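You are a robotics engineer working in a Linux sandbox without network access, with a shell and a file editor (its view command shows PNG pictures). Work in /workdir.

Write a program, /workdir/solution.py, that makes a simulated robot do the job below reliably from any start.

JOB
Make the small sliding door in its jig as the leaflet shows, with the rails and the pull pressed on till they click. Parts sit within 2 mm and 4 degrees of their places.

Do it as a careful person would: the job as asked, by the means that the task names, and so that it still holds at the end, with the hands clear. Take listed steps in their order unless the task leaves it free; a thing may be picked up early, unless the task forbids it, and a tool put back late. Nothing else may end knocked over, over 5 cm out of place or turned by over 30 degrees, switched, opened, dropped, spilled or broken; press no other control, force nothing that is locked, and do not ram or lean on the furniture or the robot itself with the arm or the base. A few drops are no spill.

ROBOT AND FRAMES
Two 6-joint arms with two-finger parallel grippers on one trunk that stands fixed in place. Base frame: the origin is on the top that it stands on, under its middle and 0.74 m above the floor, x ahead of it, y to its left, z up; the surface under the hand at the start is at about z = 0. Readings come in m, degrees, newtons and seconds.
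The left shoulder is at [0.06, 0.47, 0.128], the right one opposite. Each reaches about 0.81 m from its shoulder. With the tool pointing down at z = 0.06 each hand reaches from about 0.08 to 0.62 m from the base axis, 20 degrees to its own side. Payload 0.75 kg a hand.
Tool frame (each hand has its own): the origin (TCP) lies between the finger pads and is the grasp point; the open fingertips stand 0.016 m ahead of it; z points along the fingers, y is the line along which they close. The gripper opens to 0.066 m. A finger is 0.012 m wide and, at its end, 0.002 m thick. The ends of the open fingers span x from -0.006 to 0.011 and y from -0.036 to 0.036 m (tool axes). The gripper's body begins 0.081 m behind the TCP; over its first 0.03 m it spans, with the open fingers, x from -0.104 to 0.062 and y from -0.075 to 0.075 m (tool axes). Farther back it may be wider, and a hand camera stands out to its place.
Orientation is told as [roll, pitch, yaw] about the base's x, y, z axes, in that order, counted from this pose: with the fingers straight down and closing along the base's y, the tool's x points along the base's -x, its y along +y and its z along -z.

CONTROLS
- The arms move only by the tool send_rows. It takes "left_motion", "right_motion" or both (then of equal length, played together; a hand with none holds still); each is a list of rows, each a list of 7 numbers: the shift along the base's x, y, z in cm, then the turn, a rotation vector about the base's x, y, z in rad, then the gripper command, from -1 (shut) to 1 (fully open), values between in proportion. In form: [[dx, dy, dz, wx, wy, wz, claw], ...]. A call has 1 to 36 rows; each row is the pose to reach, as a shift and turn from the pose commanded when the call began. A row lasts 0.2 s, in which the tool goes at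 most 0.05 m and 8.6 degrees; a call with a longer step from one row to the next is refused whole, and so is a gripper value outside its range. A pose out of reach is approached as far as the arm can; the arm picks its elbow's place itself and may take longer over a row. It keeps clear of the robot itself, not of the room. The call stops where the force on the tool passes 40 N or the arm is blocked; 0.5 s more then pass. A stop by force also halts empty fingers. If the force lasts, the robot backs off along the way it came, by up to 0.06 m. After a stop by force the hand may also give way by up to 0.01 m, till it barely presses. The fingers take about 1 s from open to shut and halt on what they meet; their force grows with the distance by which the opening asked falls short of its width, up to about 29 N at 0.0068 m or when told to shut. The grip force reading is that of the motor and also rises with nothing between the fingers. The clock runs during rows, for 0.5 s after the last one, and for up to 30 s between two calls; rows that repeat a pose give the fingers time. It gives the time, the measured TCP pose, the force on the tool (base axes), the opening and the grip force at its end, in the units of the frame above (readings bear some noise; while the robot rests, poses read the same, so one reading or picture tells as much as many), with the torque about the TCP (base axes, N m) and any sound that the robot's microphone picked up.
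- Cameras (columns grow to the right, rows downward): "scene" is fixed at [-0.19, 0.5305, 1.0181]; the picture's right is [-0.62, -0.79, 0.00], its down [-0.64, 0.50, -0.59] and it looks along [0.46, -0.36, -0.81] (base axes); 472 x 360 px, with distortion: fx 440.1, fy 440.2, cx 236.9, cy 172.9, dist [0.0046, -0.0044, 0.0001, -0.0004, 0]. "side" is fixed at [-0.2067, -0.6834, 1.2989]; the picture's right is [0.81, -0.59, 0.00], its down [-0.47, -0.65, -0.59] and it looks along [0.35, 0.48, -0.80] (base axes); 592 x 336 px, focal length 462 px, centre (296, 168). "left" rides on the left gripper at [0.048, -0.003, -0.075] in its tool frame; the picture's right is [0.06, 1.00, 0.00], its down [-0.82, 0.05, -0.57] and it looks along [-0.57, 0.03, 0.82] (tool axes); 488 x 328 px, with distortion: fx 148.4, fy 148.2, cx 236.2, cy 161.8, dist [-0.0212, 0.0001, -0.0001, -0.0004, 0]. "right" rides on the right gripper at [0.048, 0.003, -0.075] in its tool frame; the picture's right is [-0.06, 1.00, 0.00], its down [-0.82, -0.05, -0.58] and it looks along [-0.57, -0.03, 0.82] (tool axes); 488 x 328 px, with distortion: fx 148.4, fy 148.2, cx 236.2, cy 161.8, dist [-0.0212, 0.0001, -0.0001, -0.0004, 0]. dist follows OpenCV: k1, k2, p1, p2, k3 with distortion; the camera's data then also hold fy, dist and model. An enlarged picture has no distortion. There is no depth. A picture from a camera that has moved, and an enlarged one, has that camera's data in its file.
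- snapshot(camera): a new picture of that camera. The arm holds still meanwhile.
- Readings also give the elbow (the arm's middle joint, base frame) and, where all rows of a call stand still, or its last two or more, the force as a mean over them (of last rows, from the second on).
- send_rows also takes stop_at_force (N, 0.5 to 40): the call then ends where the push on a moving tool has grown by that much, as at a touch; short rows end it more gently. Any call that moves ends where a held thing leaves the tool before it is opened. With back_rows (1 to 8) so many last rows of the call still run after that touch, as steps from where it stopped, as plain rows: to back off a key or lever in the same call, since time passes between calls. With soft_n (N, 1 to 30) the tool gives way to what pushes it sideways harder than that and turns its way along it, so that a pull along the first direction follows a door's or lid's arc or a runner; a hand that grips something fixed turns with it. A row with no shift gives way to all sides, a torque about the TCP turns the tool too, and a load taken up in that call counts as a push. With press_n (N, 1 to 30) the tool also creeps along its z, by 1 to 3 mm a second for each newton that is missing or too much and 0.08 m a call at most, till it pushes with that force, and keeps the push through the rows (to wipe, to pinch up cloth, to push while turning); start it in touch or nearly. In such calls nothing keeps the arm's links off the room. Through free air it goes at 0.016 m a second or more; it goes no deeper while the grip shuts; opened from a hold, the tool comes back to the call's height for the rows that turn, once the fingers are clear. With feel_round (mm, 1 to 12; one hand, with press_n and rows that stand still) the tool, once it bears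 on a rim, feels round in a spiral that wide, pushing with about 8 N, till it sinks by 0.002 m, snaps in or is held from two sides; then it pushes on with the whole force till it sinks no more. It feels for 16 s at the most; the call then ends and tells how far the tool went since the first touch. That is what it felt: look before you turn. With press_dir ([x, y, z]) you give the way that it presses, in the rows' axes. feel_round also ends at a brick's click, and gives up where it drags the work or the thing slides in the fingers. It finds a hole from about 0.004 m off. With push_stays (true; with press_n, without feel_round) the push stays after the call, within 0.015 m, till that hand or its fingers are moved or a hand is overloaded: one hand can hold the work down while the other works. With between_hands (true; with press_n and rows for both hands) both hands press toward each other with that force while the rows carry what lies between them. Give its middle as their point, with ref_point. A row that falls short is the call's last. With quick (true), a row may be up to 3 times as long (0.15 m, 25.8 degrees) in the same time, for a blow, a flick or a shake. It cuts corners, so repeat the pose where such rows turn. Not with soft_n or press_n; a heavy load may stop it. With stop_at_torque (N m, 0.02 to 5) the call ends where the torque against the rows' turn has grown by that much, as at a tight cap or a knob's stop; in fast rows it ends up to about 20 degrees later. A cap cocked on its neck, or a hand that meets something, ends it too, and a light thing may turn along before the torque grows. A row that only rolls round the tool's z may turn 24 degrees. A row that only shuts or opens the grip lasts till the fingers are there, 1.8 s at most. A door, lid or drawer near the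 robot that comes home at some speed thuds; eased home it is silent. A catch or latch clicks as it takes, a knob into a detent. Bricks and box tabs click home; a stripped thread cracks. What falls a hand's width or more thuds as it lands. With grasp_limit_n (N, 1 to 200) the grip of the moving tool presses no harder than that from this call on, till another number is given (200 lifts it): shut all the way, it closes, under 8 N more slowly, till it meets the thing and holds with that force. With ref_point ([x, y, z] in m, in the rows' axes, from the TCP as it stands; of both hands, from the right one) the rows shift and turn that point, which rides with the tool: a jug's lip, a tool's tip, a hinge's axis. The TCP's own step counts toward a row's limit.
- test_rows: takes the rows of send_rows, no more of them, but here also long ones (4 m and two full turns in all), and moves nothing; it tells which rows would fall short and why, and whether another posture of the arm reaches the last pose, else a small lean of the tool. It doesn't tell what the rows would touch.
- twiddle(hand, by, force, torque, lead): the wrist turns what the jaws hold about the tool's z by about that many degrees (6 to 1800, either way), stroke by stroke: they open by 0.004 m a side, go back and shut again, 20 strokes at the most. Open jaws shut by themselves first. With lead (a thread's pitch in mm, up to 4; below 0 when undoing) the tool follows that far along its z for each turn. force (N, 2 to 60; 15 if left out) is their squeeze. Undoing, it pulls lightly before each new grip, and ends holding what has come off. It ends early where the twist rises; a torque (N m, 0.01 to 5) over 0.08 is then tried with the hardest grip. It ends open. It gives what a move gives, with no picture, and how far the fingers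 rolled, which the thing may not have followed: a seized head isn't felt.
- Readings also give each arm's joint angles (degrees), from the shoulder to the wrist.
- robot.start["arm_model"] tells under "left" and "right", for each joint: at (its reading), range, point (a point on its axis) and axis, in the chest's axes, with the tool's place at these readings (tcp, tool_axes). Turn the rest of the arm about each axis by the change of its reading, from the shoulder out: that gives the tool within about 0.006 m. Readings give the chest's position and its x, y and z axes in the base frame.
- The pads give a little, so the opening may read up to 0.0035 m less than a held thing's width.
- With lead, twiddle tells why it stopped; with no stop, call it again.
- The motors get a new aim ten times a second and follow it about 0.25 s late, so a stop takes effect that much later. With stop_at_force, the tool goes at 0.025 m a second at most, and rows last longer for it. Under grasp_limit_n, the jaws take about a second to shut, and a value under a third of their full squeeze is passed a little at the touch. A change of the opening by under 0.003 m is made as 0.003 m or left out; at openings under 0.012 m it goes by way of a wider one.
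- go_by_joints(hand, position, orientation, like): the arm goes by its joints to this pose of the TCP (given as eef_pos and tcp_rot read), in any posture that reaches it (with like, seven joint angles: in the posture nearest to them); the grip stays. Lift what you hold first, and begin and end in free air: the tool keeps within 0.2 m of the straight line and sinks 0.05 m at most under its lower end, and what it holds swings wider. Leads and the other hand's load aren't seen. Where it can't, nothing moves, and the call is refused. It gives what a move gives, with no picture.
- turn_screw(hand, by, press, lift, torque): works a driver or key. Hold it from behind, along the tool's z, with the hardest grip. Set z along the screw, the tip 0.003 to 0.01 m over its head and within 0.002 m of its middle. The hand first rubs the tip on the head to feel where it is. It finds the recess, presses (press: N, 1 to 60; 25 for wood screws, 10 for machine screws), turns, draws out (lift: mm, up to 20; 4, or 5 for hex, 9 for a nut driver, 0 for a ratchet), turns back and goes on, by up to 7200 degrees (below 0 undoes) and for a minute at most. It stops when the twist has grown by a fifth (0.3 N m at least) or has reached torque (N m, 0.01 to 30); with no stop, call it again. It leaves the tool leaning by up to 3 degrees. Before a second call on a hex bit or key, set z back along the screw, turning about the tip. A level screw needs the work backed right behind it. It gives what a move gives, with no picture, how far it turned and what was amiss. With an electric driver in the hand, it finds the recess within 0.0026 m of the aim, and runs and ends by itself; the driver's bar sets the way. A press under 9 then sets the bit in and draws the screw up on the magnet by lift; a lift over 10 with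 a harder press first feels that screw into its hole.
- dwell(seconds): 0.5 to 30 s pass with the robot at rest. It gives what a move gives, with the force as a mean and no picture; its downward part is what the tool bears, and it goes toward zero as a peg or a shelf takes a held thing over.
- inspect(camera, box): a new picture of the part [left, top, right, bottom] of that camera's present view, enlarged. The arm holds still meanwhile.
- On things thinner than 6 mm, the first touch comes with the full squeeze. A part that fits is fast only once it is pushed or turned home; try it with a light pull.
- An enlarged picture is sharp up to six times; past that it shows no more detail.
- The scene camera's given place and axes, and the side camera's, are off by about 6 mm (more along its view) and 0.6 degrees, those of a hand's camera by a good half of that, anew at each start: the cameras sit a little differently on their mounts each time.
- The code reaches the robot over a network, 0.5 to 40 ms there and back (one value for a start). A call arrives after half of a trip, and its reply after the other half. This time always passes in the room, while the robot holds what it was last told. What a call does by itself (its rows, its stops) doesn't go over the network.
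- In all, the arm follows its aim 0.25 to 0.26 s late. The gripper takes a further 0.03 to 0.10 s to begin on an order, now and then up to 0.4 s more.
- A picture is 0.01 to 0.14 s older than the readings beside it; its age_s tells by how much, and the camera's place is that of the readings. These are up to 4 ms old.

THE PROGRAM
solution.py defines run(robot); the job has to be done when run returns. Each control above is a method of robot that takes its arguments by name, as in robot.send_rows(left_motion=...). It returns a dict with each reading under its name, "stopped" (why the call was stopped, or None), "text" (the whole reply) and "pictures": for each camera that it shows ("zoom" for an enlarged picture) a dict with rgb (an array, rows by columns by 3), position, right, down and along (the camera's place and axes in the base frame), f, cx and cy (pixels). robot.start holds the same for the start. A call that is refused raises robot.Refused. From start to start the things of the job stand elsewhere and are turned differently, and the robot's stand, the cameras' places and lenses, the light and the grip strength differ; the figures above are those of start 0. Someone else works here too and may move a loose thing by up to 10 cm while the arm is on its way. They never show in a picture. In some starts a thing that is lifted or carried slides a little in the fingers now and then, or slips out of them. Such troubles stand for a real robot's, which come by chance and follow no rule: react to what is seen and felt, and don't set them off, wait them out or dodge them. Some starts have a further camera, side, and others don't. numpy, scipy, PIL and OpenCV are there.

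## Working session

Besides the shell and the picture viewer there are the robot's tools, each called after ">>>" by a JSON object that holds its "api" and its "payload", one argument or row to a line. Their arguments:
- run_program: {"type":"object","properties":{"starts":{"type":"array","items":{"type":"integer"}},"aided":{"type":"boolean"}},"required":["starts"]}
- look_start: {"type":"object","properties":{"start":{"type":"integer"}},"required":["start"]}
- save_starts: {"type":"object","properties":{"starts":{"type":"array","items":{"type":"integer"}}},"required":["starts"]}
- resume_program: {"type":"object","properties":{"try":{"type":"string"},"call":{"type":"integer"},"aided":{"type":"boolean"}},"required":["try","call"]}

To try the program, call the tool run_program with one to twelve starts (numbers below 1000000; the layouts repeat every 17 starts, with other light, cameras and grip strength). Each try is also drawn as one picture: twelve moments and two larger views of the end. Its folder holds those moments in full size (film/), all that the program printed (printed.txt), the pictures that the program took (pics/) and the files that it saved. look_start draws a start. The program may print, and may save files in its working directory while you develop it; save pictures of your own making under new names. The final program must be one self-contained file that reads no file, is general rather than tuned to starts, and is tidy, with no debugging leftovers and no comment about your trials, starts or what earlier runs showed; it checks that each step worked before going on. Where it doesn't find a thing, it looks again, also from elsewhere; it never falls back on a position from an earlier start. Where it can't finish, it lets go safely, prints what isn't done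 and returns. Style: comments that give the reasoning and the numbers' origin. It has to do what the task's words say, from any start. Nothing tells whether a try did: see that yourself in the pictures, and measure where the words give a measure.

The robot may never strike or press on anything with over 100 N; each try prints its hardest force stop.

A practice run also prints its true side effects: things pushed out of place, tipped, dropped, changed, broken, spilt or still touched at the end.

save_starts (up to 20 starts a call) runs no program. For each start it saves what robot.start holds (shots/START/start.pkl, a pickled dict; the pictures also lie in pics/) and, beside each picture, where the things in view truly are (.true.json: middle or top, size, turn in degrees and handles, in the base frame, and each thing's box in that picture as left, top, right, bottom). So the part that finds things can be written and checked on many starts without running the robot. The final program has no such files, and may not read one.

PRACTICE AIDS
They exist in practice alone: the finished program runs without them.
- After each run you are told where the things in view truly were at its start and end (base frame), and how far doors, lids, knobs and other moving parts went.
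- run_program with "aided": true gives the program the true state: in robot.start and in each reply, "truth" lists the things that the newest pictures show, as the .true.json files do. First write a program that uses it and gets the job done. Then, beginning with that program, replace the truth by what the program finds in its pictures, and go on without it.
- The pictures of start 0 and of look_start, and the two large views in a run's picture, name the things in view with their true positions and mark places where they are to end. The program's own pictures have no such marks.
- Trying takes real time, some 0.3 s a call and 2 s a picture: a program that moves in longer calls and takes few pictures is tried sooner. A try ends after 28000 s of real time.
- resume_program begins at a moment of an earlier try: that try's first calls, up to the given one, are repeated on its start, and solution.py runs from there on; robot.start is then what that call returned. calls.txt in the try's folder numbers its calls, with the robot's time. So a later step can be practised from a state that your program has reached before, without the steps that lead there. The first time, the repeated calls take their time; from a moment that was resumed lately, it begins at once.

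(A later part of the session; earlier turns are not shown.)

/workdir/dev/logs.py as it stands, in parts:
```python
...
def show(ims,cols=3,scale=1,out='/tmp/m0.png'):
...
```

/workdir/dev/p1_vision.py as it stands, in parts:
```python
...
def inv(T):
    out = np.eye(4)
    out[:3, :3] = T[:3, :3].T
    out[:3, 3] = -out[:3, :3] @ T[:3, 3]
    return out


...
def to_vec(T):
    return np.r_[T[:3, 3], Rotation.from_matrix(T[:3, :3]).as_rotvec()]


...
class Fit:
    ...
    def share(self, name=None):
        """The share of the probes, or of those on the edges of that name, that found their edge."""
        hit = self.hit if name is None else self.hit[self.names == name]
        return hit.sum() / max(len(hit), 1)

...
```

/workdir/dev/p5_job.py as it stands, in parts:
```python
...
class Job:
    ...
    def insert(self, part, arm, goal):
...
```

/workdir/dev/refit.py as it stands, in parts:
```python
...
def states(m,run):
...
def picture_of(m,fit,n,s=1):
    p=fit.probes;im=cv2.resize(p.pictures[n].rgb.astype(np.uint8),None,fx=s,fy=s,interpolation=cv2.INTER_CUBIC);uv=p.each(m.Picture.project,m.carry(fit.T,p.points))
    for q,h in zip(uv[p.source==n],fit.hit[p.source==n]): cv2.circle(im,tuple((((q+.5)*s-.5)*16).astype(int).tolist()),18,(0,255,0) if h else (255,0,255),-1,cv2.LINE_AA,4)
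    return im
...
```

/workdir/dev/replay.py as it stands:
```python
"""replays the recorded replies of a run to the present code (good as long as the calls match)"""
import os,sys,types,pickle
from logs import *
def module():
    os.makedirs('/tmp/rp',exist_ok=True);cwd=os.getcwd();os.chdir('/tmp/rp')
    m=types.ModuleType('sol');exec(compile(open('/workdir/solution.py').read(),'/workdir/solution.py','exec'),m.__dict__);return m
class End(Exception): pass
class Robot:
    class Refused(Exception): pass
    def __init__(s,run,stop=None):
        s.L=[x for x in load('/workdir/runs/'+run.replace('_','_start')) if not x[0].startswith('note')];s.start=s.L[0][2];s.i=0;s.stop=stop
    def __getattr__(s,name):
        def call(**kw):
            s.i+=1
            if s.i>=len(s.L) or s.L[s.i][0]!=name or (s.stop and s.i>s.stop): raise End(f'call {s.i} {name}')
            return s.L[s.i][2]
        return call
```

```bash
cd /workdir; cat L; cat dev/rec2.py; cat dev/refit.py; cat dev/v.py; ls runs | tail
```

```text
#!/bin/bash
# L run [pattern-to-drop]; N=max lines, W=width, K=keep pattern
grep -Ev "${2:- steer | fit .*good=True| seen | test | sink | align | held }" /workdir/runs/${1/_/_start}/log.txt | grep -v 'TEXT text=stops so far: [0-9]*, the hardest at [0-9]* N$' | grep -E "${K:-.}" | sed 's/ t[0-9]* / /' | cut -c1-${W:-170} | head -${N:-45}


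import pickle as _pk, time as _tm
U = np.r_[[1000] * 3, [57.2958] * 3]
np.set_printoptions(precision=1, suppress=True, linewidth=250, floatmode='fixed')
_S = dict(call=0, pic=0, t=0)
_log = open('log.txt', 'w'); _f = open('log.pkl', 'wb')
def _fmt(v):
    if isinstance(v, np.ndarray): return '[' + ' '.join(f'{x:.1f}' for x in v.ravel()) + ']'
    if isinstance(v, (float, np.floating)): return f'{v:.4g}'
    if isinstance(v, dict): return '{' + ' '.join(f'{k}:{_fmt(x)}' for k, x in sorted(v.items())) + '}'
    if isinstance(v, (list, tuple)): return '/'.join(map(_fmt, v))
    return str(v)
def note(name, fit=None, **kw):
    if fit is not None and hasattr(fit, 'probes'):
        p = fit.probes; uv = p.each(Picture.project, carry(fit.T, p.points))
        for n in np.unique(p.source):
            _pk.dump(('note:fit', dict(pic=_S['pic'] - len(p.pictures) + 1 + n, uv=uv[p.source == n], hit=fit.hit[p.source == n]), None), _f)
        kw['found'] = {str(n): (int(fit.hit[fit.names == n].sum()), int((fit.names == n).sum())) for n in set(fit.names)}
    print(f"c{_S['call']} p{_S['pic']} t{_S['t']:.0f} {name}", *(f'{k}={_fmt(v)}' for k, v in kw.items()), file=_log, flush=True)
def keep_map(t):
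    np.save(f"map{_S['call']}.npy", t.colours.astype(np.float16))
class _Rec:
    def __init__(s, robot):
        s._r = robot; s.start = robot.start; s.Refused = robot.Refused; s._put('start', {}, robot.start)
    def _put(s, name, kw, r):
        if isinstance(r, dict):
            r = dict(r); r['pictures'] = {c: {**p, 'rgb': cv2.imencode('.png', p['rgb'], [cv2.IMWRITE_PNG_COMPRESSION, 1])[1].tobytes()} for c, p in (r.get('pictures') or {}).items()}
        _pk.dump((name, kw, r), _f); _f.flush()
    def __getattr__(s, name):
        f = getattr(s._r, name)
        def call(**kw):
            _S['call'] += 1
            try: r = f(**kw)
            except s.Refused as e:
                s._put(name, kw, str(e)); note('REFUSED', why=str(e)); raise
            _S['pic'] += name in ('snapshot', 'inspect'); _S['t'] = r.get('time', _S['t'])
            s._put(name, kw, r)
            if r.get('truth') and name == 'snapshot': _S['truth'] = r['truth']
            if name != 'send_rows' and r.get('heard'): note('HEARD', what=r['heard'], by=name)
            if name == 'send_rows':
                odd = [l for l in r['text'].split('\n') if l and not l.startswith(('left_', 'right_', 'chest', 'time', 'truth', 'stops so far')) and 'joints allow' not in l]
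                if odd or r['stopped']: note('TEXT', text=' | '.join(odd)[:300])
            return r
        return call
def _wrap(name):
    f = getattr(Job, name)
    def g(s, arm, pictures, part=None):
        n = arm.now
        _pk.dump(('note:state', dict(name=name, pic=_S['pic'], n=len(pictures), side=arm.side, now={k: v for k, v in vars(n).items() if k != 'chain'}, mean=dict(s.belief.mean), cov=s.belief.cov,
                  anchor=s.anchor, fitted=[(k.name, T) for k, T in s.fitted], part=part and (part.kind.name, part.anchor, bool(part.holder))), None), _f)
        return f(s, arm, pictures, part)
    setattr(Job, name, g)
_wrap('see_door'); _wrap('see_part')
_run = run
def run(robot):
    _run(_Rec(robot)); note('end', cpu=_tm.process_time())
"""python refit.py [kind-filter] RUNS... : refits recorded states with the present code"""
import sys,collections
from replay import *
def states(m,run):
    L=load('/workdir/runs/'+run.replace('_','_start'));P=[None]+[list(r['pictures'].values())[0] for n,k,r in L if n in('snapshot','inspect')]
    class R: start=L[0][2];Refused=Exception
    j=m.Job(R);K={k.name:k for k in m.KINDS}
    for n,k,r in L:
        if n!='note:state': continue
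        arm=[a for a in j.arms if a.side==k['side']][0];vars(arm.now).update(k['now']);j.anchor=k['anchor'];j.fitted=[(K[a],T) for a,T in k['fitted']]
        part=None
        if k['part']: part=m.Part(j.belief,K[k['part'][0]],k['part'][1],np.eye(6));part.holder=arm if k['part'][2] else None
        j.belief.mean,j.belief.cov=dict(k['mean']),k['cov'].copy()
        def pics():
            ps=[m.Picture(P[i]) for i in range(k['pic']-k['n']+1,k['pic']+1)]
            for p in ps: m.blank_fingers(p,m.inv(arm.tool)@arm.camera,arm.now.opening)
            return ps
        label=(f"door{len(j.fitted)}" if k['name']=='see_door' else k['part'][0].split()[0]+('-held' if k['part'][2] else ''))
        yield label,k,j,arm,part,pics
def picture_of(m,fit,n,s=1):
    p=fit.probes;im=cv2.resize(p.pictures[n].rgb.astype(np.uint8),None,fx=s,fy=s,interpolation=cv2.INTER_CUBIC);uv=p.each(m.Picture.project,m.carry(fit.T,p.points))
    for q,h in zip(uv[p.source==n],fit.hit[p.source==n]): cv2.circle(im,tuple((((q+.5)*s-.5)*16).astype(int).tolist()),18,(0,255,0) if h else (255,0,255),-1,cv2.LINE_AA,4)
    return im
if __name__=='__main__':
    import re
    m=module();got={};m.note=lambda name,fit=None,**kw:got.update(fit=fit,**kw)
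    S=collections.defaultdict(list);worst=[]
    for run in sys.argv[2:]:
        for label,k,j,arm,part,pics in states(m,run):
            if not re.search(sys.argv[1],label): continue
            getattr(j,k['name'])(arm,pics(),part);f=got['fit'];S[label].append((round(f.share(),2),run,k['pic']))
            if hasattr(f,'probes') and f.share()>0.05:
                n=max(np.unique(f.probes.source),key=lambda n:(~f.hit[f.probes.source==n]).sum());im=picture_of(m,f,n);im=cv2.resize(im,(520,350),interpolation=cv2.INTER_AREA)
                cv2.putText(im,f'{run} p{k["pic"]} {label} {f.share():.2f}',(5,340),0,.5,(255,255,0),1,cv2.LINE_AA)
                worst=[w for w in worst if w[2]!=(run,label) or w[0]<f.share()]
                if all(w[2]!=(run,label) for w in worst): worst=sorted(worst+[(f.share(),im,(run,label))],key=lambda w:w[0])[:6]
    for l,v in sorted(S.items()):
        s=np.array([x[0] for x in v]);print(l,len(v),'median %.2f p10 %.2f'%(np.median(s),np.percentile(s,10)),*[f'{a}:{b}:p{c}' for a,b,c in sorted(v)[:4]])
    if os.path.exists('/tmp/m0.png'): os.remove('/tmp/m0.png')
    show([w[1] for w in worst],3)
"""python v.py RUN pics... : pictures with the fits drawn in"""
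import sys
from logs import *
def pics(run):
    P={};i=0
    for n,k,r in load(run):
        if n in('snapshot','inspect'): i+=1;P[i]=[list(r['pictures'].values())[0]['rgb'],[]]
        if n=='note:fit': P[k['pic']][1].append(k)
    return P
def drawn(P,i,s=1.2,dots=True):
    im=cv2.resize(P[i][0],None,fx=s,fy=s,interpolation=cv2.INTER_CUBIC)
    for k in P[i][1]*dots:
        for q,h in zip(k['uv'],k['hit']): cv2.circle(im,tuple((((q+.5)*s-.5)*16).astype(int).tolist()),18,(0,255,0) if h else (255,0,255),-1,cv2.LINE_AA,4)
    cv2.putText(im,str(i),(5,im.shape[0]-8),0,.6,(255,255,0),1,cv2.LINE_AA);return im
if __name__=='__main__':
    import os
    if os.path.exists('/tmp/m0.png'): os.remove('/tmp/m0.png')
    ims=[];s=1.1;dots=True;cols=3
    for a in sys.argv[1:]:
        if a.startswith('s='): s=float(a[2:])
        elif a.startswith('c='): cols=int(a[2:])
        elif a=='raw': dots=False
        elif '_' in a: P=pics('/workdir/runs/'+a.replace('_','_start'))
        else: ims.append(drawn(P,int(a),s,dots))
    show(ims,cols)
012_start2
012_start7
013_start0
013_start11
013_start2
013_start7
014_start0
014_start11
014_start12
014_start7
```

```bash
cd /workdir; for s in 7 0 11 12; do echo == $s; K='TROUBLE|DONE|plan|felt' N=60 W=210 ./L 014_$s; done
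```

```text
== 7
c32 p17 plan kind=blue strip cost=0.7639 arm=right at=[223.3 -249.7 16.1 -0.1 0.1 87.7] grip=[-12.3 0.0 13.0 0.0 0.0 0.0] goal=[0.0 28.2 0.0] direct=True
c184 p60 DONE kind=blue strip
c190 p63 plan kind=red strip cost=0.1326 arm=left at=[235.6 401.5 16.1 0.1 -0.1 84.8] grip=[-2.7 0.0 13.0 0.0 0.0 180.0] goal=[0.0 -28.2 0.0] direct=True
c338 p106 DONE kind=red strip
c343 p109 plan kind=long rail cost=0.05044 arm=left at=[107.3 168.2 0.1 0.1 -0.1 74.2] grip=[47.3 -0.0 18.5 0.0 0.0 180.0] goal=[0.0 61.8 0.0] direct=True
c455 p139 felt d=[-3.2 9.0 10.1 -1.3 -0.8 0.1] push=11.2 clicks=0
c464 p142 TROUBLE why=the long rail won't go down into its place
c527 p161 plan kind=long rail cost=0.04923 arm=left at=[102.8 153.4 -0.2 0.7 0.6 74.0] grip=[47.3 -0.0 18.5 0.0 0.0 180.0] goal=[0.0 61.8 0.0] direct=True
c604 p179 DONE kind=long rail
c609 p182 plan kind=long rail cost=0.2149 arm=left at=[499.2 414.7 0.1 -0.0 0.0 34.1] grip=[-47.3 0.0 18.5 0.0 0.0 0.0] goal=[0.0 -61.8 180.0] direct=True
c691 p203 DONE kind=long rail
c697 p206 plan kind=short rail cost=0.1907 arm=right at=[341.0 -147.6 -0.0 0.1 -0.0 119.3] grip=[-2.7 0.0 18.5 0.0 0.0 180.0] goal=[-140.0 0.0 90.0] direct=True
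c778 p227 felt d=[-0.5 -1.1 0.3 -0.1 0.2 0.3] push=1.207 clicks=0
c798 p227 DONE kind=short rail
c803 p230 plan kind=short rail cost=4.107 arm=right at=[430.5 -187.8 0.0 -0.0 0.0 98.8] grip=[2.7 0.0 18.5 0.0 0.0 0.0] goal=[-60.0 0.0 0.0] direct=False
c881 p257 plan kind=short rail cost=0.2137 arm=left at=[283.1 10.5 15.1 1.5 -2.6 90.8] grip=[-2.7 0.0 18.5 0.0 0.0 180.0] goal=[140.0 0.0 90.0] direct=True
c960 p278 felt d=[-0.2 -0.7 -2.2 -1.0 -0.5 0.2] push=3.676 clicks=3
c963 p278 DONE kind=short rail
c969 p281 plan kind=pull cost=4.072 arm=right at=[97.8 -170.3 0.2 0.0 -0.0 41.5] grip=[2.7 0.0 23.0 0.0 0.0 0.0] goal=[-60.0 0.0 -45.0] direct=False
c1082 p317 plan kind=pull cost=0.03879 arm=left at=[282.1 11.4 21.8 -3.3 -5.3 45.7] grip=[-0.0 -2.7 23.0 -0.0 -0.0 -90.0] goal=[95.1 0.0 -45.0] direct=True
c1115 p326 TROUBLE why=the pull slipped out of the fingers
c1152 p345 plan kind=pull cost=0.03211 arm=left at=[278.0 17.4 17.4 1.7 -0.7 69.4] grip=[-1.9 -1.9 23.0 -0.0 -0.0 -135.0] goal=[95.1 0.0 0.0] direct=True
c1218 p366 TROUBLE why=the pull isn't in the fingers as it should be
c1275 p382 TROUBLE why=no pull was found within reach
c1312 p401 plan kind=pull cost=0.2825 arm=left at=[286.1 22.9 33.0 10.9 11.4 69.9] grip=[-1.9 -1.9 23.0 -0.0 -0.0 -135.0] goal=[95.1 0.0 0.0] direct=True
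c1343 p407 TROUBLE why=the fingers missed the pull
c1381 p426 plan kind=pull cost=0.6496 arm=left at=[280.2 15.9 17.4 2.9 3.3 82.8] grip=[-2.7 0.0 23.0 0.0 0.0 180.0] goal=[95.1 0.0 0.0] direct=True
c1534 p460 DONE kind=pull
== 0
c33 p17 plan kind=blue strip cost=0.08855 arm=right at=[198.3 -311.4 16.1 0.1 0.0 100.1] grip=[2.7 0.0 13.0 0.0 0.0 0.0] goal=[0.0 28.2 0.0] direct=True
c157 p51 DONE kind=blue strip
c163 p54 plan kind=red strip cost=0.09145 arm=left at=[260.4 324.6 16.1 0.1 -0.1 91.0] grip=[-2.7 0.0 13.0 0.0 0.0 180.0] goal=[0.0 -28.2 0.0] direct=True
c302 p91 DONE kind=red strip
c307 p94 plan kind=long rail cost=0.07265 arm=left at=[128.5 175.7 0.1 0.1 -0.1 67.4] grip=[47.3 -0.0 18.5 0.0 0.0 180.0] goal=[0.0 -61.8 0.0] direct=True
c386 p115 felt d=[2.6 5.5 4.2 -0.2 1.5 -0.8] push=6.667 clicks=0
c421 p121 TROUBLE why=the long rail isn't where it was seen
c458 p140 plan kind=long rail cost=0.0713 arm=left at=[347.7 78.5 18.3 1.2 1.0 89.5] grip=[47.3 -0.0 18.5 0.0 0.0 180.0] goal=[0.0 -61.8 0.0] direct=True
c564 p170 felt d=[-1.6 16.8 -1.3 -0.4 0.1 0.9] push=-0.8965 clicks=0
c608 p179 plan kind=long rail cost=0.05837 arm=right at=[334.2 14.8 22.0 3.8 4.0 89.6] grip=[-47.3 0.0 18.5 0.0 0.0 0.0] goal=[0.0 -61.8 0.0] direct=True
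c696 p203 felt d=[4.9 -0.5 -0.8 -0.8 -0.8 -0.1] push=4.755 clicks=0
c717 p203 DONE kind=long rail
c723 p206 plan kind=long rail cost=0.169 arm=left at=[442.4 411.3 0.1 0.0 0.0 81.4] grip=[47.3 -0.0 18.5 0.0 0.0 180.0] goal=[0.0 61.8 0.0] direct=True
c808 p230 felt d=[3.2 1.5 0.8 0.0 0.5 0.2] push=2 clicks=1
c811 p230 DONE kind=long rail
c817 p233 plan kind=short rail cost=0.2015 arm=right at=[386.1 -315.0 -0.0 0.1 -0.1 89.5] grip=[-2.7 0.0 18.5 0.0 0.0 180.0] goal=[-140.0 0.0 90.0] direct=True
c908 p254 DONE kind=short rail
c913 p257 plan kind=short rail cost=4.063 arm=right at=[377.8 -460.8 0.0 -0.0 0.0 16.3] grip=[2.7 0.0 18.5 0.0 0.0 0.0] goal=[-19.0 0.0 0.0] direct=False
c992 p284 plan kind=short rail cost=0.23 arm=left at=[287.3 -1.8 15.4 2.4 -0.4 89.9] grip=[-2.7 0.0 18.5 0.0 0.0 180.0] goal=[140.0 0.0 90.0] direct=True
c1084 p305 DONE kind=short rail
c1090 p308 plan kind=pull cost=4.138 arm=right at=[494.0 -212.6 0.1 -0.0 0.0 96.9] grip=[2.7 0.0 23.0 0.0 0.0 0.0] goal=[-18.8 0.0 0.0] direct=False
c1185 p341 plan kind=pull cost=0.03345 arm=left at=[285.9 -4.5 16.7 -0.3 -0.9 89.4] grip=[-1.9 -1.9 23.0 -0.0 -0.0 -135.0] goal=[95.1 0.0 0.0] direct=True
c1270 p368 TROUBLE why=the pull isn't in the fingers as it should be
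c1334 p387 plan kind=pull cost=0.02846 arm=left at=[280.5 -1.5 17.4 3.1 4.1 124.5] grip=[-2.7 0.0 23.0 0.0 0.0 180.0] goal=[95.1 0.0 45.0] direct=True
c1445 p423 plan kind=pull cost=0.03101 arm=left at=[284.1 107.9 6.9 9.4 9.4 132.6] grip=[-2.7 0.0 23.0 0.0 0.0 180.0] goal=[95.1 0.0 45.0] direct=True
c1579 p451 DONE kind=pull
== 11
c33 p17 plan kind=blue strip cost=0.09929 arm=right at=[223.4 -370.2 16.1 0.0 -0.0 89.0] grip=[2.7 0.0 13.0 0.0 0.0 0.0] goal=[0.0 28.2 0.0] direct=True
c160 p48 DONE kind=blue strip
c167 p51 plan kind=red strip cost=0.3045 arm=left at=[111.1 187.0 16.1 0.1 -0.1 83.9] grip=[-2.7 0.0 13.0 0.0 0.0 180.0] goal=[0.0 -28.2 0.0] direct=True
c296 p85 DONE kind=red strip
c302 p88 plan kind=long rail cost=0.1081 arm=left at=[284.4 304.4 7.4 0.5 -1.3 89.3] grip=[47.3 -0.0 18.5 0.0 0.0 180.0] goal=[0.0 -61.8 0.0] direct=True
c329 p94 TROUBLE why=the fingers missed the long rail
c367 p113 plan kind=long rail cost=0.1062 arm=left at=[283.6 303.4 17.1 -8.0 -4.3 89.3] grip=[47.3 -0.0 18.5 0.0 0.0 180.0] goal=[0.0 -61.8 0.0] direct=True
c376 p119 TROUBLE why=the long rail has moved
c421 p144 plan kind=long rail cost=0.392 arm=left at=[415.1 222.2 -2.3 -4.1 -3.6 81.6] grip=[47.3 -0.0 18.5 0.0 0.0 180.0] goal=[0.0 -61.8 0.0] direct=True
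c455 p150 TROUBLE why=the fingers missed the long rail
c502 p175 plan kind=long rail cost=0.6463 arm=left at=[428.1 219.4 -0.5 -0.2 0.4 80.1] grip=[-47.3 0.0 18.5 0.0 0.0 0.0] goal=[0.0 61.8 180.0] direct=True
c604 p205 felt d=[6.8 0.0 4.4 -0.1 0.6 -0.4] push=6.316 clicks=0
c622 p205 DONE kind=long rail
c627 p208 plan kind=long rail cost=0.1078 arm=left at=[282.3 304.7 7.6 0.7 -1.4 89.1] grip=[47.3 -0.0 18.5 0.0 0.0 180.0] goal=[0.0 -61.8 0.0] direct=True
c656 p214 TROUBLE why=the fingers missed the long rail
c699 p236 TROUBLE why=no long rail was found within reach
c735 p255 plan kind=long rail cost=0.5043 arm=left at=[284.4 286.4 4.5 -4.3 -6.4 88.9] grip=[-47.3 0.0 18.5 0.0 0.0 0.0] goal=[0.0 -61.8 180.0] direct=True
c823 p276 felt d=[-2.6 -0.4 1.7 0.3 -1.7 0.5] push=6.262 clicks=1
c845 p276 DONE kind=long rail
c851 p279 plan kind=short rail cost=0.1741 arm=right at=[342.5 -397.1 -0.0 -0.0 0.0 8.5] grip=[2.7 0.0 18.5 0.0 0.0 0.0] goal=[-140.0 0.0 -90.0] direct=True
c927 p300 felt d=[-0.3 -0.2 2.6 -0.5 3.1 -0.5] push=4.428 clicks=0
c944 p300 DONE kind=short rail
c949 p303 plan kind=short rail cost=4.053 arm=right at=[63.3 -203.9 -0.0 -1.1 2.1 109.6] grip=[2.7 0.0 18.5 0.0 0.0 0.0] goal=[31.8 0.0 0.0] direct=False
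c1037 p336 plan kind=short rail cost=0.2456 arm=left at=[284.7 1.7 14.5 2.3 -1.2 90.7] grip=[-2.7 0.0 18.5 0.0 0.0 180.0] goal=[140.0 0.0 90.0] direct=True
c1128 p357 DONE kind=short rail
c1134 p360 plan kind=pull cost=4.121 arm=right at=[504.4 -274.1 0.2 -0.1 -0.0 138.4] grip=[1.9 -1.9 23.0 0.0 0.0 -45.0] goal=[31.5 0.0 45.0] direct=False
c1220 p387 plan kind=pull cost=0.0376 arm=left at=[284.4 -0.3 20.9 -7.1 -1.5 134.9] grip=[-2.7 0.0 23.0 0.0 0.0 180.0] goal=[95.1 0.0 45.0] direct=True
c1252 p396 TROUBLE why=the pull slipped out of the fingers
c1289 p415 plan kind=pull cost=0.06363 arm=left at=[281.8 3.4 16.9 -0.8 1.7 67.1] grip=[-1.9 -1.9 23.0 -0.0 -0.0 -135.0] goal=[95.1 0.0 0.0] direct=True
c1426 p446 DONE kind=pull
== 12
c32 p17 plan kind=blue strip cost=0.09881 arm=right at=[271.0 -359.2 16.1 -0.2 0.1 85.0] grip=[2.7 0.0 13.0 0.0 0.0 0.0] goal=[0.0 28.2 0.0] direct=True
c69 p29 TROUBLE why=the blue strip slipped out of the fingers
c106 p48 plan kind=blue strip cost=0.04627 arm=right at=[260.3 -94.9 21.4 -2.4 2.2 89.3] grip=[2.7 0.0 13.0 0.0 0.0 0.0] goal=[0.0 28.2 0.0] direct=True
c230 p82 DONE kind=blue strip
c237 p85 plan kind=red strip cost=0.2734 arm=left at=[226.1 325.2 16.0 0.1 -0.1 92.3] grip=[-2.7 0.0 13.0 0.0 0.0 180.0] goal=[0.0 -28.2 0.0] direct=True
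c383 p119 DONE kind=red strip
c390 p122 plan kind=long rail cost=0.06802 arm=left at=[95.2 244.5 0.1 0.0 -0.3 67.2] grip=[47.3 -0.0 18.5 0.0 0.0 180.0] goal=[0.0 -61.8 0.0] direct=True
c488 p143 DONE kind=long rail
c494 p146 plan kind=long rail cost=0.1187 arm=left at=[304.8 349.9 0.1 0.1 -0.1 95.0] grip=[47.3 -0.0 18.5 0.0 0.0 180.0] goal=[0.0 61.8 0.0] direct=True
c579 p170 felt d=[-0.6 7.8 7.1 -0.5 2.8 1.3] push=9.294 clicks=1
c593 p173 TROUBLE why=the long rail won't go down into its place
c658 p192 plan kind=long rail cost=0.1137 arm=left at=[306.5 336.2 22.2 -2.9 -1.7 94.8] grip=[47.3 -0.0 18.5 0.0 0.0 180.0] goal=[0.0 61.8 0.0] direct=True
c687 p198 TROUBLE why=the fingers missed the long rail
c725 p217 plan kind=long rail cost=0.6555 arm=left at=[302.5 341.0 3.7 -4.4 -2.3 94.3] grip=[32.3 -0.0 18.5 0.0 0.0 180.0] goal=[0.0 61.8 0.0] direct=True
c833 p247 felt d=[5.3 0.2 3.2 0.0 -0.2 -0.2] push=5.431 clicks=1
c858 p247 DONE kind=long rail
c864 p250 plan kind=short rail cost=0.2155 arm=right at=[423.6 -428.7 -0.1 0.0 -0.1 62.6] grip=[-2.7 0.0 18.5 0.0 0.0 180.0] goal=[-140.0 0.0 90.0] direct=True
c946 p268 DONE kind=short rail
c953 p271 plan kind=short rail cost=1.173 arm=left at=[108.4 -28.6 0.0 0.0 -0.0 95.7] grip=[-17.7 0.0 18.5 0.0 0.0 180.0] goal=[140.0 0.0 90.0] direct=True
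c1051 p292 DONE kind=short rail
c1058 p295 plan kind=pull cost=4.04 arm=right at=[62.7 -286.2 -0.0 -0.0 0.1 110.9] grip=[1.9 -1.9 23.0 0.0 0.0 -45.0] goal=[31.7 0.0 0.0] direct=False
c1161 p331 plan kind=pull cost=0.03305 arm=left at=[282.7 1.3 16.8 1.3 2.0 90.3] grip=[-1.9 -1.9 23.0 -0.0 -0.0 -135.0] goal=[95.1 0.0 0.0] direct=True
c1255 p358 TROUBLE why=the pull isn't where it was seen
c1337 p378 DONE kind=pull
```

```bash
cd /workdir; awk '/^c29[7-9] |^c30[0-9] |^c31[0-9] |^c32[0-9] /' runs/014_start11/log.txt | grep -v ' steer ' | cut -c1-260; cd dev; python v.py 014_11 86 87 88 89 90 91 92 93 94 s=0.9
```

```text
c301 p88 t261 fit what=where good=False share=0.6957/0.8739 d=[7.1 -1.0 15.5 -0.5 -1.3 -0.7] found={end:9/10 side:95/109}
c302 p88 t261 test n=3 reply={'stopped': None, 'text': 'every row is in reach', 'every row is in reach': '', 'pictures': {}}
c302 p88 t261 plan kind=long rail cost=0.1081 arm=left at=[284.4 304.4 7.4 0.5 -1.3 89.3] grip=[47.3 -0.0 18.5 0.0 0.0 180.0] goal=[0.0 -61.8 0.0] direct=True
c306 p91 t263 fit what=where good=True share=0.823/0.823 d=[0.5 -0.1 1.5 0.2 -0.5 0.0] found={end:8/9 side:85/104}
c311 p94 t266 fit what=where good=True share=0.9/0.9 d=[-0.2 0.0 0.6 0.4 0.3 0.0] found={end:3/3 side:123/137}
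c329 p94 t281 gripped w=0 miss=[-0.3 -0.8 -0.1 -0.3 0.1 0.2]
c329 p94 t281 TROUBLE why=the fingers missed the long rail
```

View /tmp/m0.png

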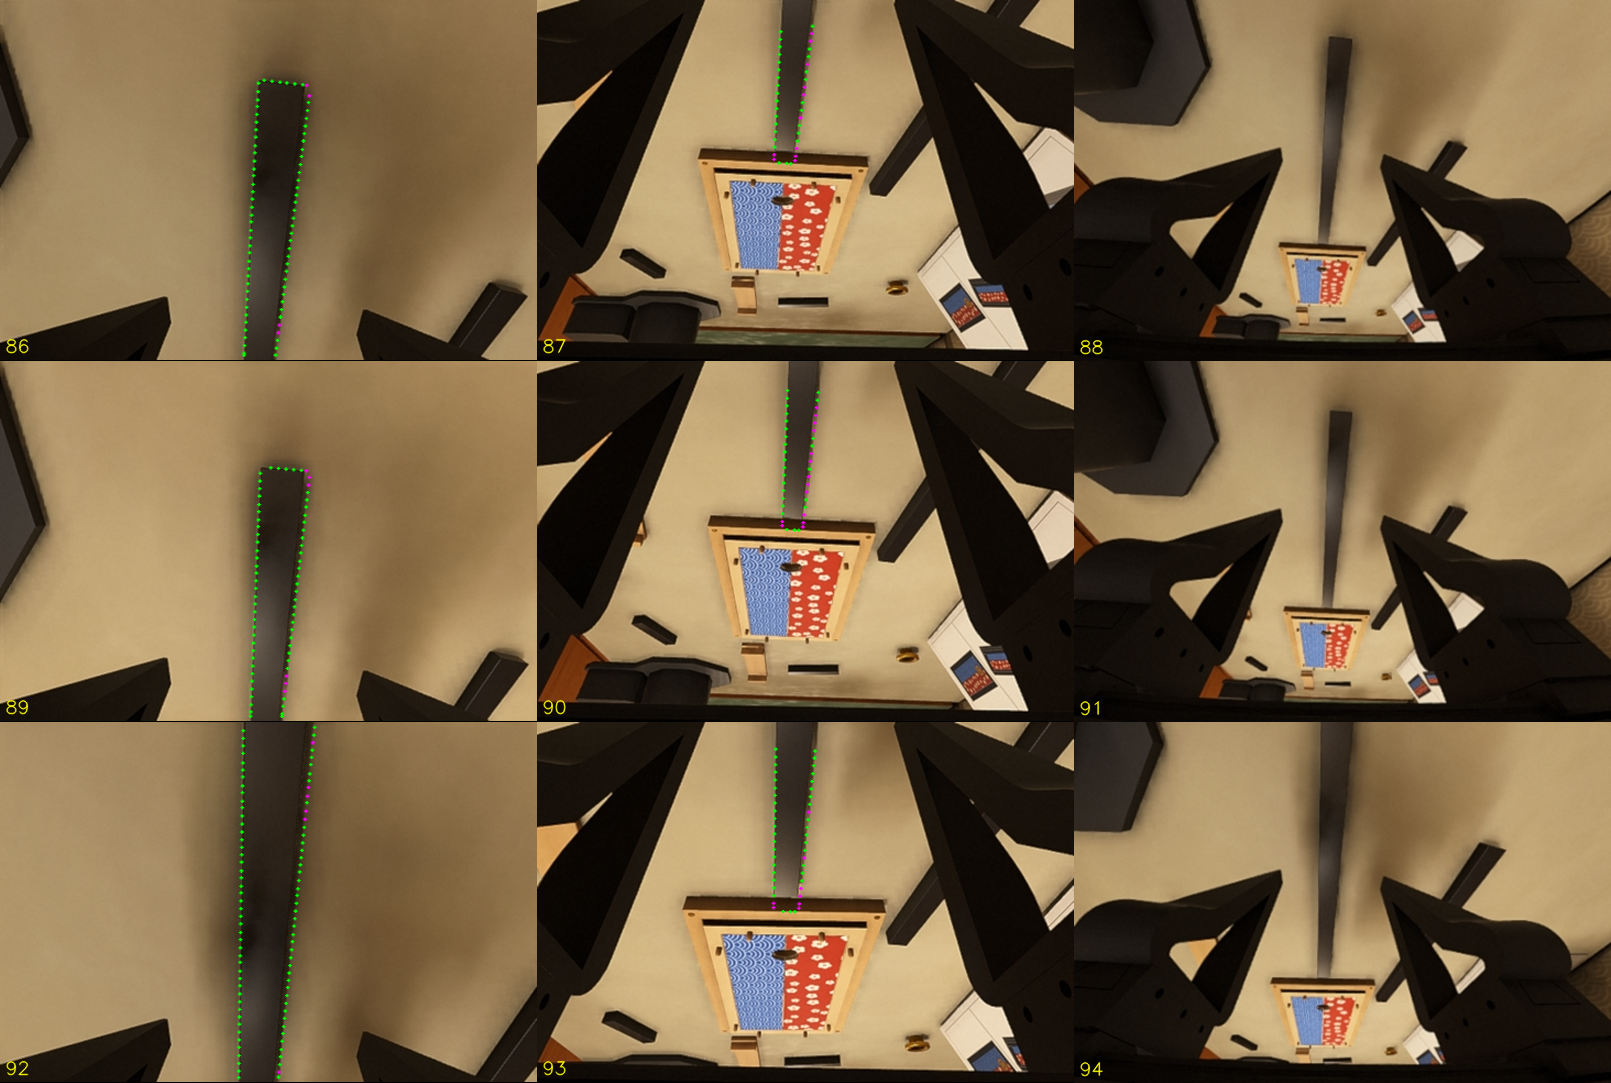

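```bash
cd /workdir/dev; cat replay.py logs.py z.py; cat > one.py <<'E'
"""python one.py RUN PIC label [n=0] : all fits of a recorded state, and the expected pose"""
import sys
from refit import *
m=module();fits=[]
F=m.Fit
class G(F):
    def __init__(s,pictures,model,expected,cov):
        super().__init__(pictures,model,expected,cov);s.expected=expected;s.cov=cov;fits.append(s)
m.Fit=G;m.note=lambda *a,**k:None
ims=[]
for label,k,j,arm,part,pics in states(m,sys.argv[1]):
    if k['pic'] in map(int,sys.argv[2].split(',')) and label.startswith(sys.argv[3]):
        del fits[:]
        getattr(j,k['name'])(arm,pics(),part)
        for f in fits:
            print(k['pic'],label,'share %.2f'%f.share(),'d',np.round(m.to_vec(m.inv(f.expected)@f.T)*np.r_[[1e3]*3,[57.3]*3],1),'sd',np.round(np.sqrt(np.diag(f.cov))*np.r_[[1e3]*3,[57.3]*3],1))
            for n in (map(int,sys.argv[4].split(',')) if len(sys.argv)>4 else (0,1)): ims.append(picture_of(m,f,n,float(sys.argv[5]) if len(sys.argv)>5 else 1))
if os.path.exists('/tmp/m0.png'): os.remove('/tmp/m0.png')
show(ims,2)
E
OMP_NUM_THREADS=1 python one.py 014_11 88 long 0,1 1.3
```

```text
"""replays the recorded replies of a run to the present code (good as long as the calls match)"""
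import os,sys,types,pickle
from logs import *
def module():
    os.makedirs('/tmp/rp',exist_ok=True);cwd=os.getcwd();os.chdir('/tmp/rp')
    m=types.ModuleType('sol');exec(compile(open('/workdir/solution.py').read(),'/workdir/solution.py','exec'),m.__dict__);return m
class End(Exception): pass
class Robot:
    class Refused(Exception): pass
    def __init__(s,run,stop=None):
        s.L=[x for x in load('/workdir/runs/'+run.replace('_','_start')) if not x[0].startswith('note')];s.start=s.L[0][2];s.i=0;s.stop=stop
    def __getattr__(s,name):
        def call(**kw):
            s.i+=1
            if s.i>=len(s.L) or s.L[s.i][0]!=name or (s.stop and s.i>s.stop): raise End(f'call {s.i} {name}')
            return s.L[s.i][2]
        return call
import pickle,cv2,numpy as np,glob
def load(d):
    if not d.startswith('/') and not d.startswith('runs'): d=glob.glob(f'/workdir/runs/{d}*')[0]
    f=open(glob.glob(d+'/**/log.pkl',recursive=True)[0],'rb'); out=[]
    while True:
        try: n,k,r=pickle.load(f)
        except Exception: break
        if isinstance(r,dict):
            for p in r['pictures'].values(): p['rgb']=cv2.imdecode(np.frombuffer(p['rgb'],np.uint8),1)
        out.append((n,k,r))
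    return out
def show(ims,cols=3,scale=1,out='/tmp/m0.png'):
    if scale!=1: ims=[cv2.resize(i,None,fx=scale,fy=scale,interpolation=cv2.INTER_CUBIC if scale>1 else cv2.INTER_AREA) for i in ims]
    H=max(i.shape[0] for i in ims);W=max(i.shape[1] for i in ims)
    cols=min(cols,len(ims))
    m=np.zeros((H*((len(ims)+cols-1)//cols),W*cols,3),np.uint8)
    for j,i in enumerate(ims):
        if i.ndim==2: i=np.dstack([i]*3)
        m[j//cols*H:j//cols*H+i.shape[0],j%cols*W:j%cols*W+i.shape[1]]=i
    cv2.imwrite(out,m[...,::-1])
def draw(f,img=None,scale=2):
    from p1_vision import carry
    if img is None: img=cv2.resize(f.picture.rgb.astype(np.uint8),None,fx=scale,fy=scale,interpolation=cv2.INTER_CUBIC)
    if not hasattr(f,'probes'): return img
    uv=f.picture.project(carry(f.T,f.probes.points))
    for q,h in zip(uv,f.hit): cv2.circle(img,tuple((((q+.5)*scale-.5)*16).astype(int).tolist()),20,(0,255,0) if h else (255,0,255),-1,cv2.LINE_AA,4)
    return img
def rays(p,uv):
    K=np.array([[p.f[0],0,p.centre[0]],[0,p.f[1],p.centre[1]],[0,0,1]])
    q=cv2.undistortPointsIter(np.array(uv,float).reshape(-1,1,2),K,p.dist,None,None,(3,30,1e-9)).reshape(-1,2)
    return np.c_[q,np.ones(len(q))]
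def lm(res,x,n=10,h=1e-6,verbose=False):
    lam=1e-4;r=res(x)
    for it in range(n):
        J=np.array([(res(x+h*e)-r)/h for e in np.eye(len(x))]).T;H=J.T@J;g=J.T@r
        for k in range(12):
            d=-np.linalg.solve(H+lam*np.diag(np.diag(H)+1e-9),g);r2=res(x+d)
            if r2@r2<r@r: lam/=10;break
            lam*=10
        else: break
        done=r@r-r2@r2<1e-4*(r@r);x,r=x+d,r2
        if verbose: print(it,r@r/2,lam)
        if done: break
    class S: pass
    s=S();s.x=x;s.fun=r;s.cost=r@r/2;s.H=H;return s
"""python z.py RUN pic x0 y0 x1 y1 ... : crops"""
import sys,os
from v import *
if os.path.exists('/tmp/m0.png'): os.remove('/tmp/m0.png')
a=sys.argv[1:];P=pics('/workdir/runs/'+a[0].replace('_','_start'));n=list(map(int,a[1:]));ims=[]
for i in range(0,len(n),5):
    p,x0,y0,x1,y1=n[i:i+5];s=480/(x1-x0);ims.append(cv2.resize(P[p][0][y0:y1,x0:x1],None,fx=s,fy=s,interpolation=cv2.INTER_CUBIC))
show(ims,3)
88 long share 0.70 d [ 8.2 -0.4  2.6 -0.1  0.2 -0.6] sd [14.3 11.6  1.5  0.5  0.4  5.7]
88 long share 0.87 d [ 7.1 -1.0 15.5 -0.5 -1.3 -0.7] sd [18.2 16.2  2.1  2.9  1.5  7.1]
```

View /tmp/m0.png

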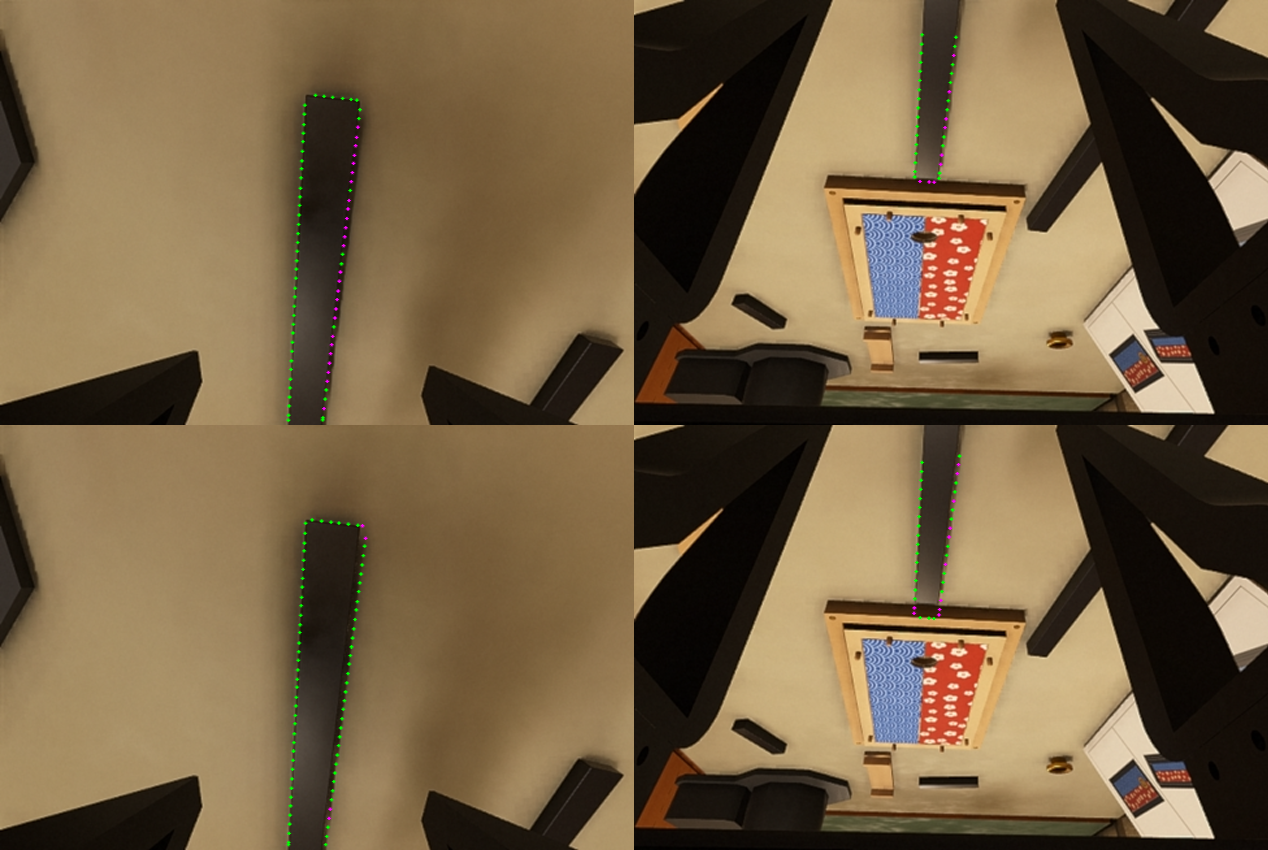

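```bash
cd /workdir/dev; cat > zz.py <<'E'
"""python zz.py gamma RUN pic x0 y0 x1 y1 [RUN] ... : brightened crops"""
import sys,os
from v import *
if os.path.exists('/tmp/m0.png'): os.remove('/tmp/m0.png')
a=sys.argv[2:];g=float(sys.argv[1]);ims=[]
while a:
    if '_' in a[0]: P=pics('/workdir/runs/'+a.pop(0).replace('_','_start'))
    p,x0,y0,x1,y1=map(int,a[:5]);a=a[5:];s=440/(x1-x0)
    im=(255*(P[p][0][y0:y1,x0:x1]/255.)**g).astype(np.uint8)
    ims.append(cv2.resize(im,None,fx=s,fy=s,interpolation=cv2.INTER_CUBIC))
show(ims,3)
E
python zz.py 0.55 014_11 86 205 55 305 155 92 190 100 310 220 87 190 60 290 160; python - <<'E'
import sys; sys.path.insert(0,'/workdir/dev')
from v import *
P=pics('/workdir/runs/014_start11')
np.set_printoptions(linewidth=250)
print(P[86][0][128:133,226:282].mean(0).round().astype(int).T)
E
```

```text
[[ 86  83  79  78  78  72  43  36  39  38  37  35  35  34  34  34  33  33  33  34  33  33  32  33  33  33  33  33  32  33  32  33  33  34  34  34  35  34  34  34  35  35  36  33  31  32  32  36  42  62  79  85  90  96  98 100]
 [ 69  68  65  65  65  61  33  28  31  30  29  28  27  27  26  26  25  25  25  25  24  25  25  25  25  25  24  24  24  24  24  24  25  26  25  25  27  27  26  26  27  27  28  25  22  23  24  28  32  49  64  68  72  76  78  80]
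 [ 47  46  44  45  45  44  20  18  23  22  21  20  19  18  17  18  18  17  17  17  17  17  17  18  17  16  17  17  17  16  16  17  17  17  17  17  19  19  18  18  20  19  20  17  13  13  14  16  18  32  44  46  48  51  51  52]]
```

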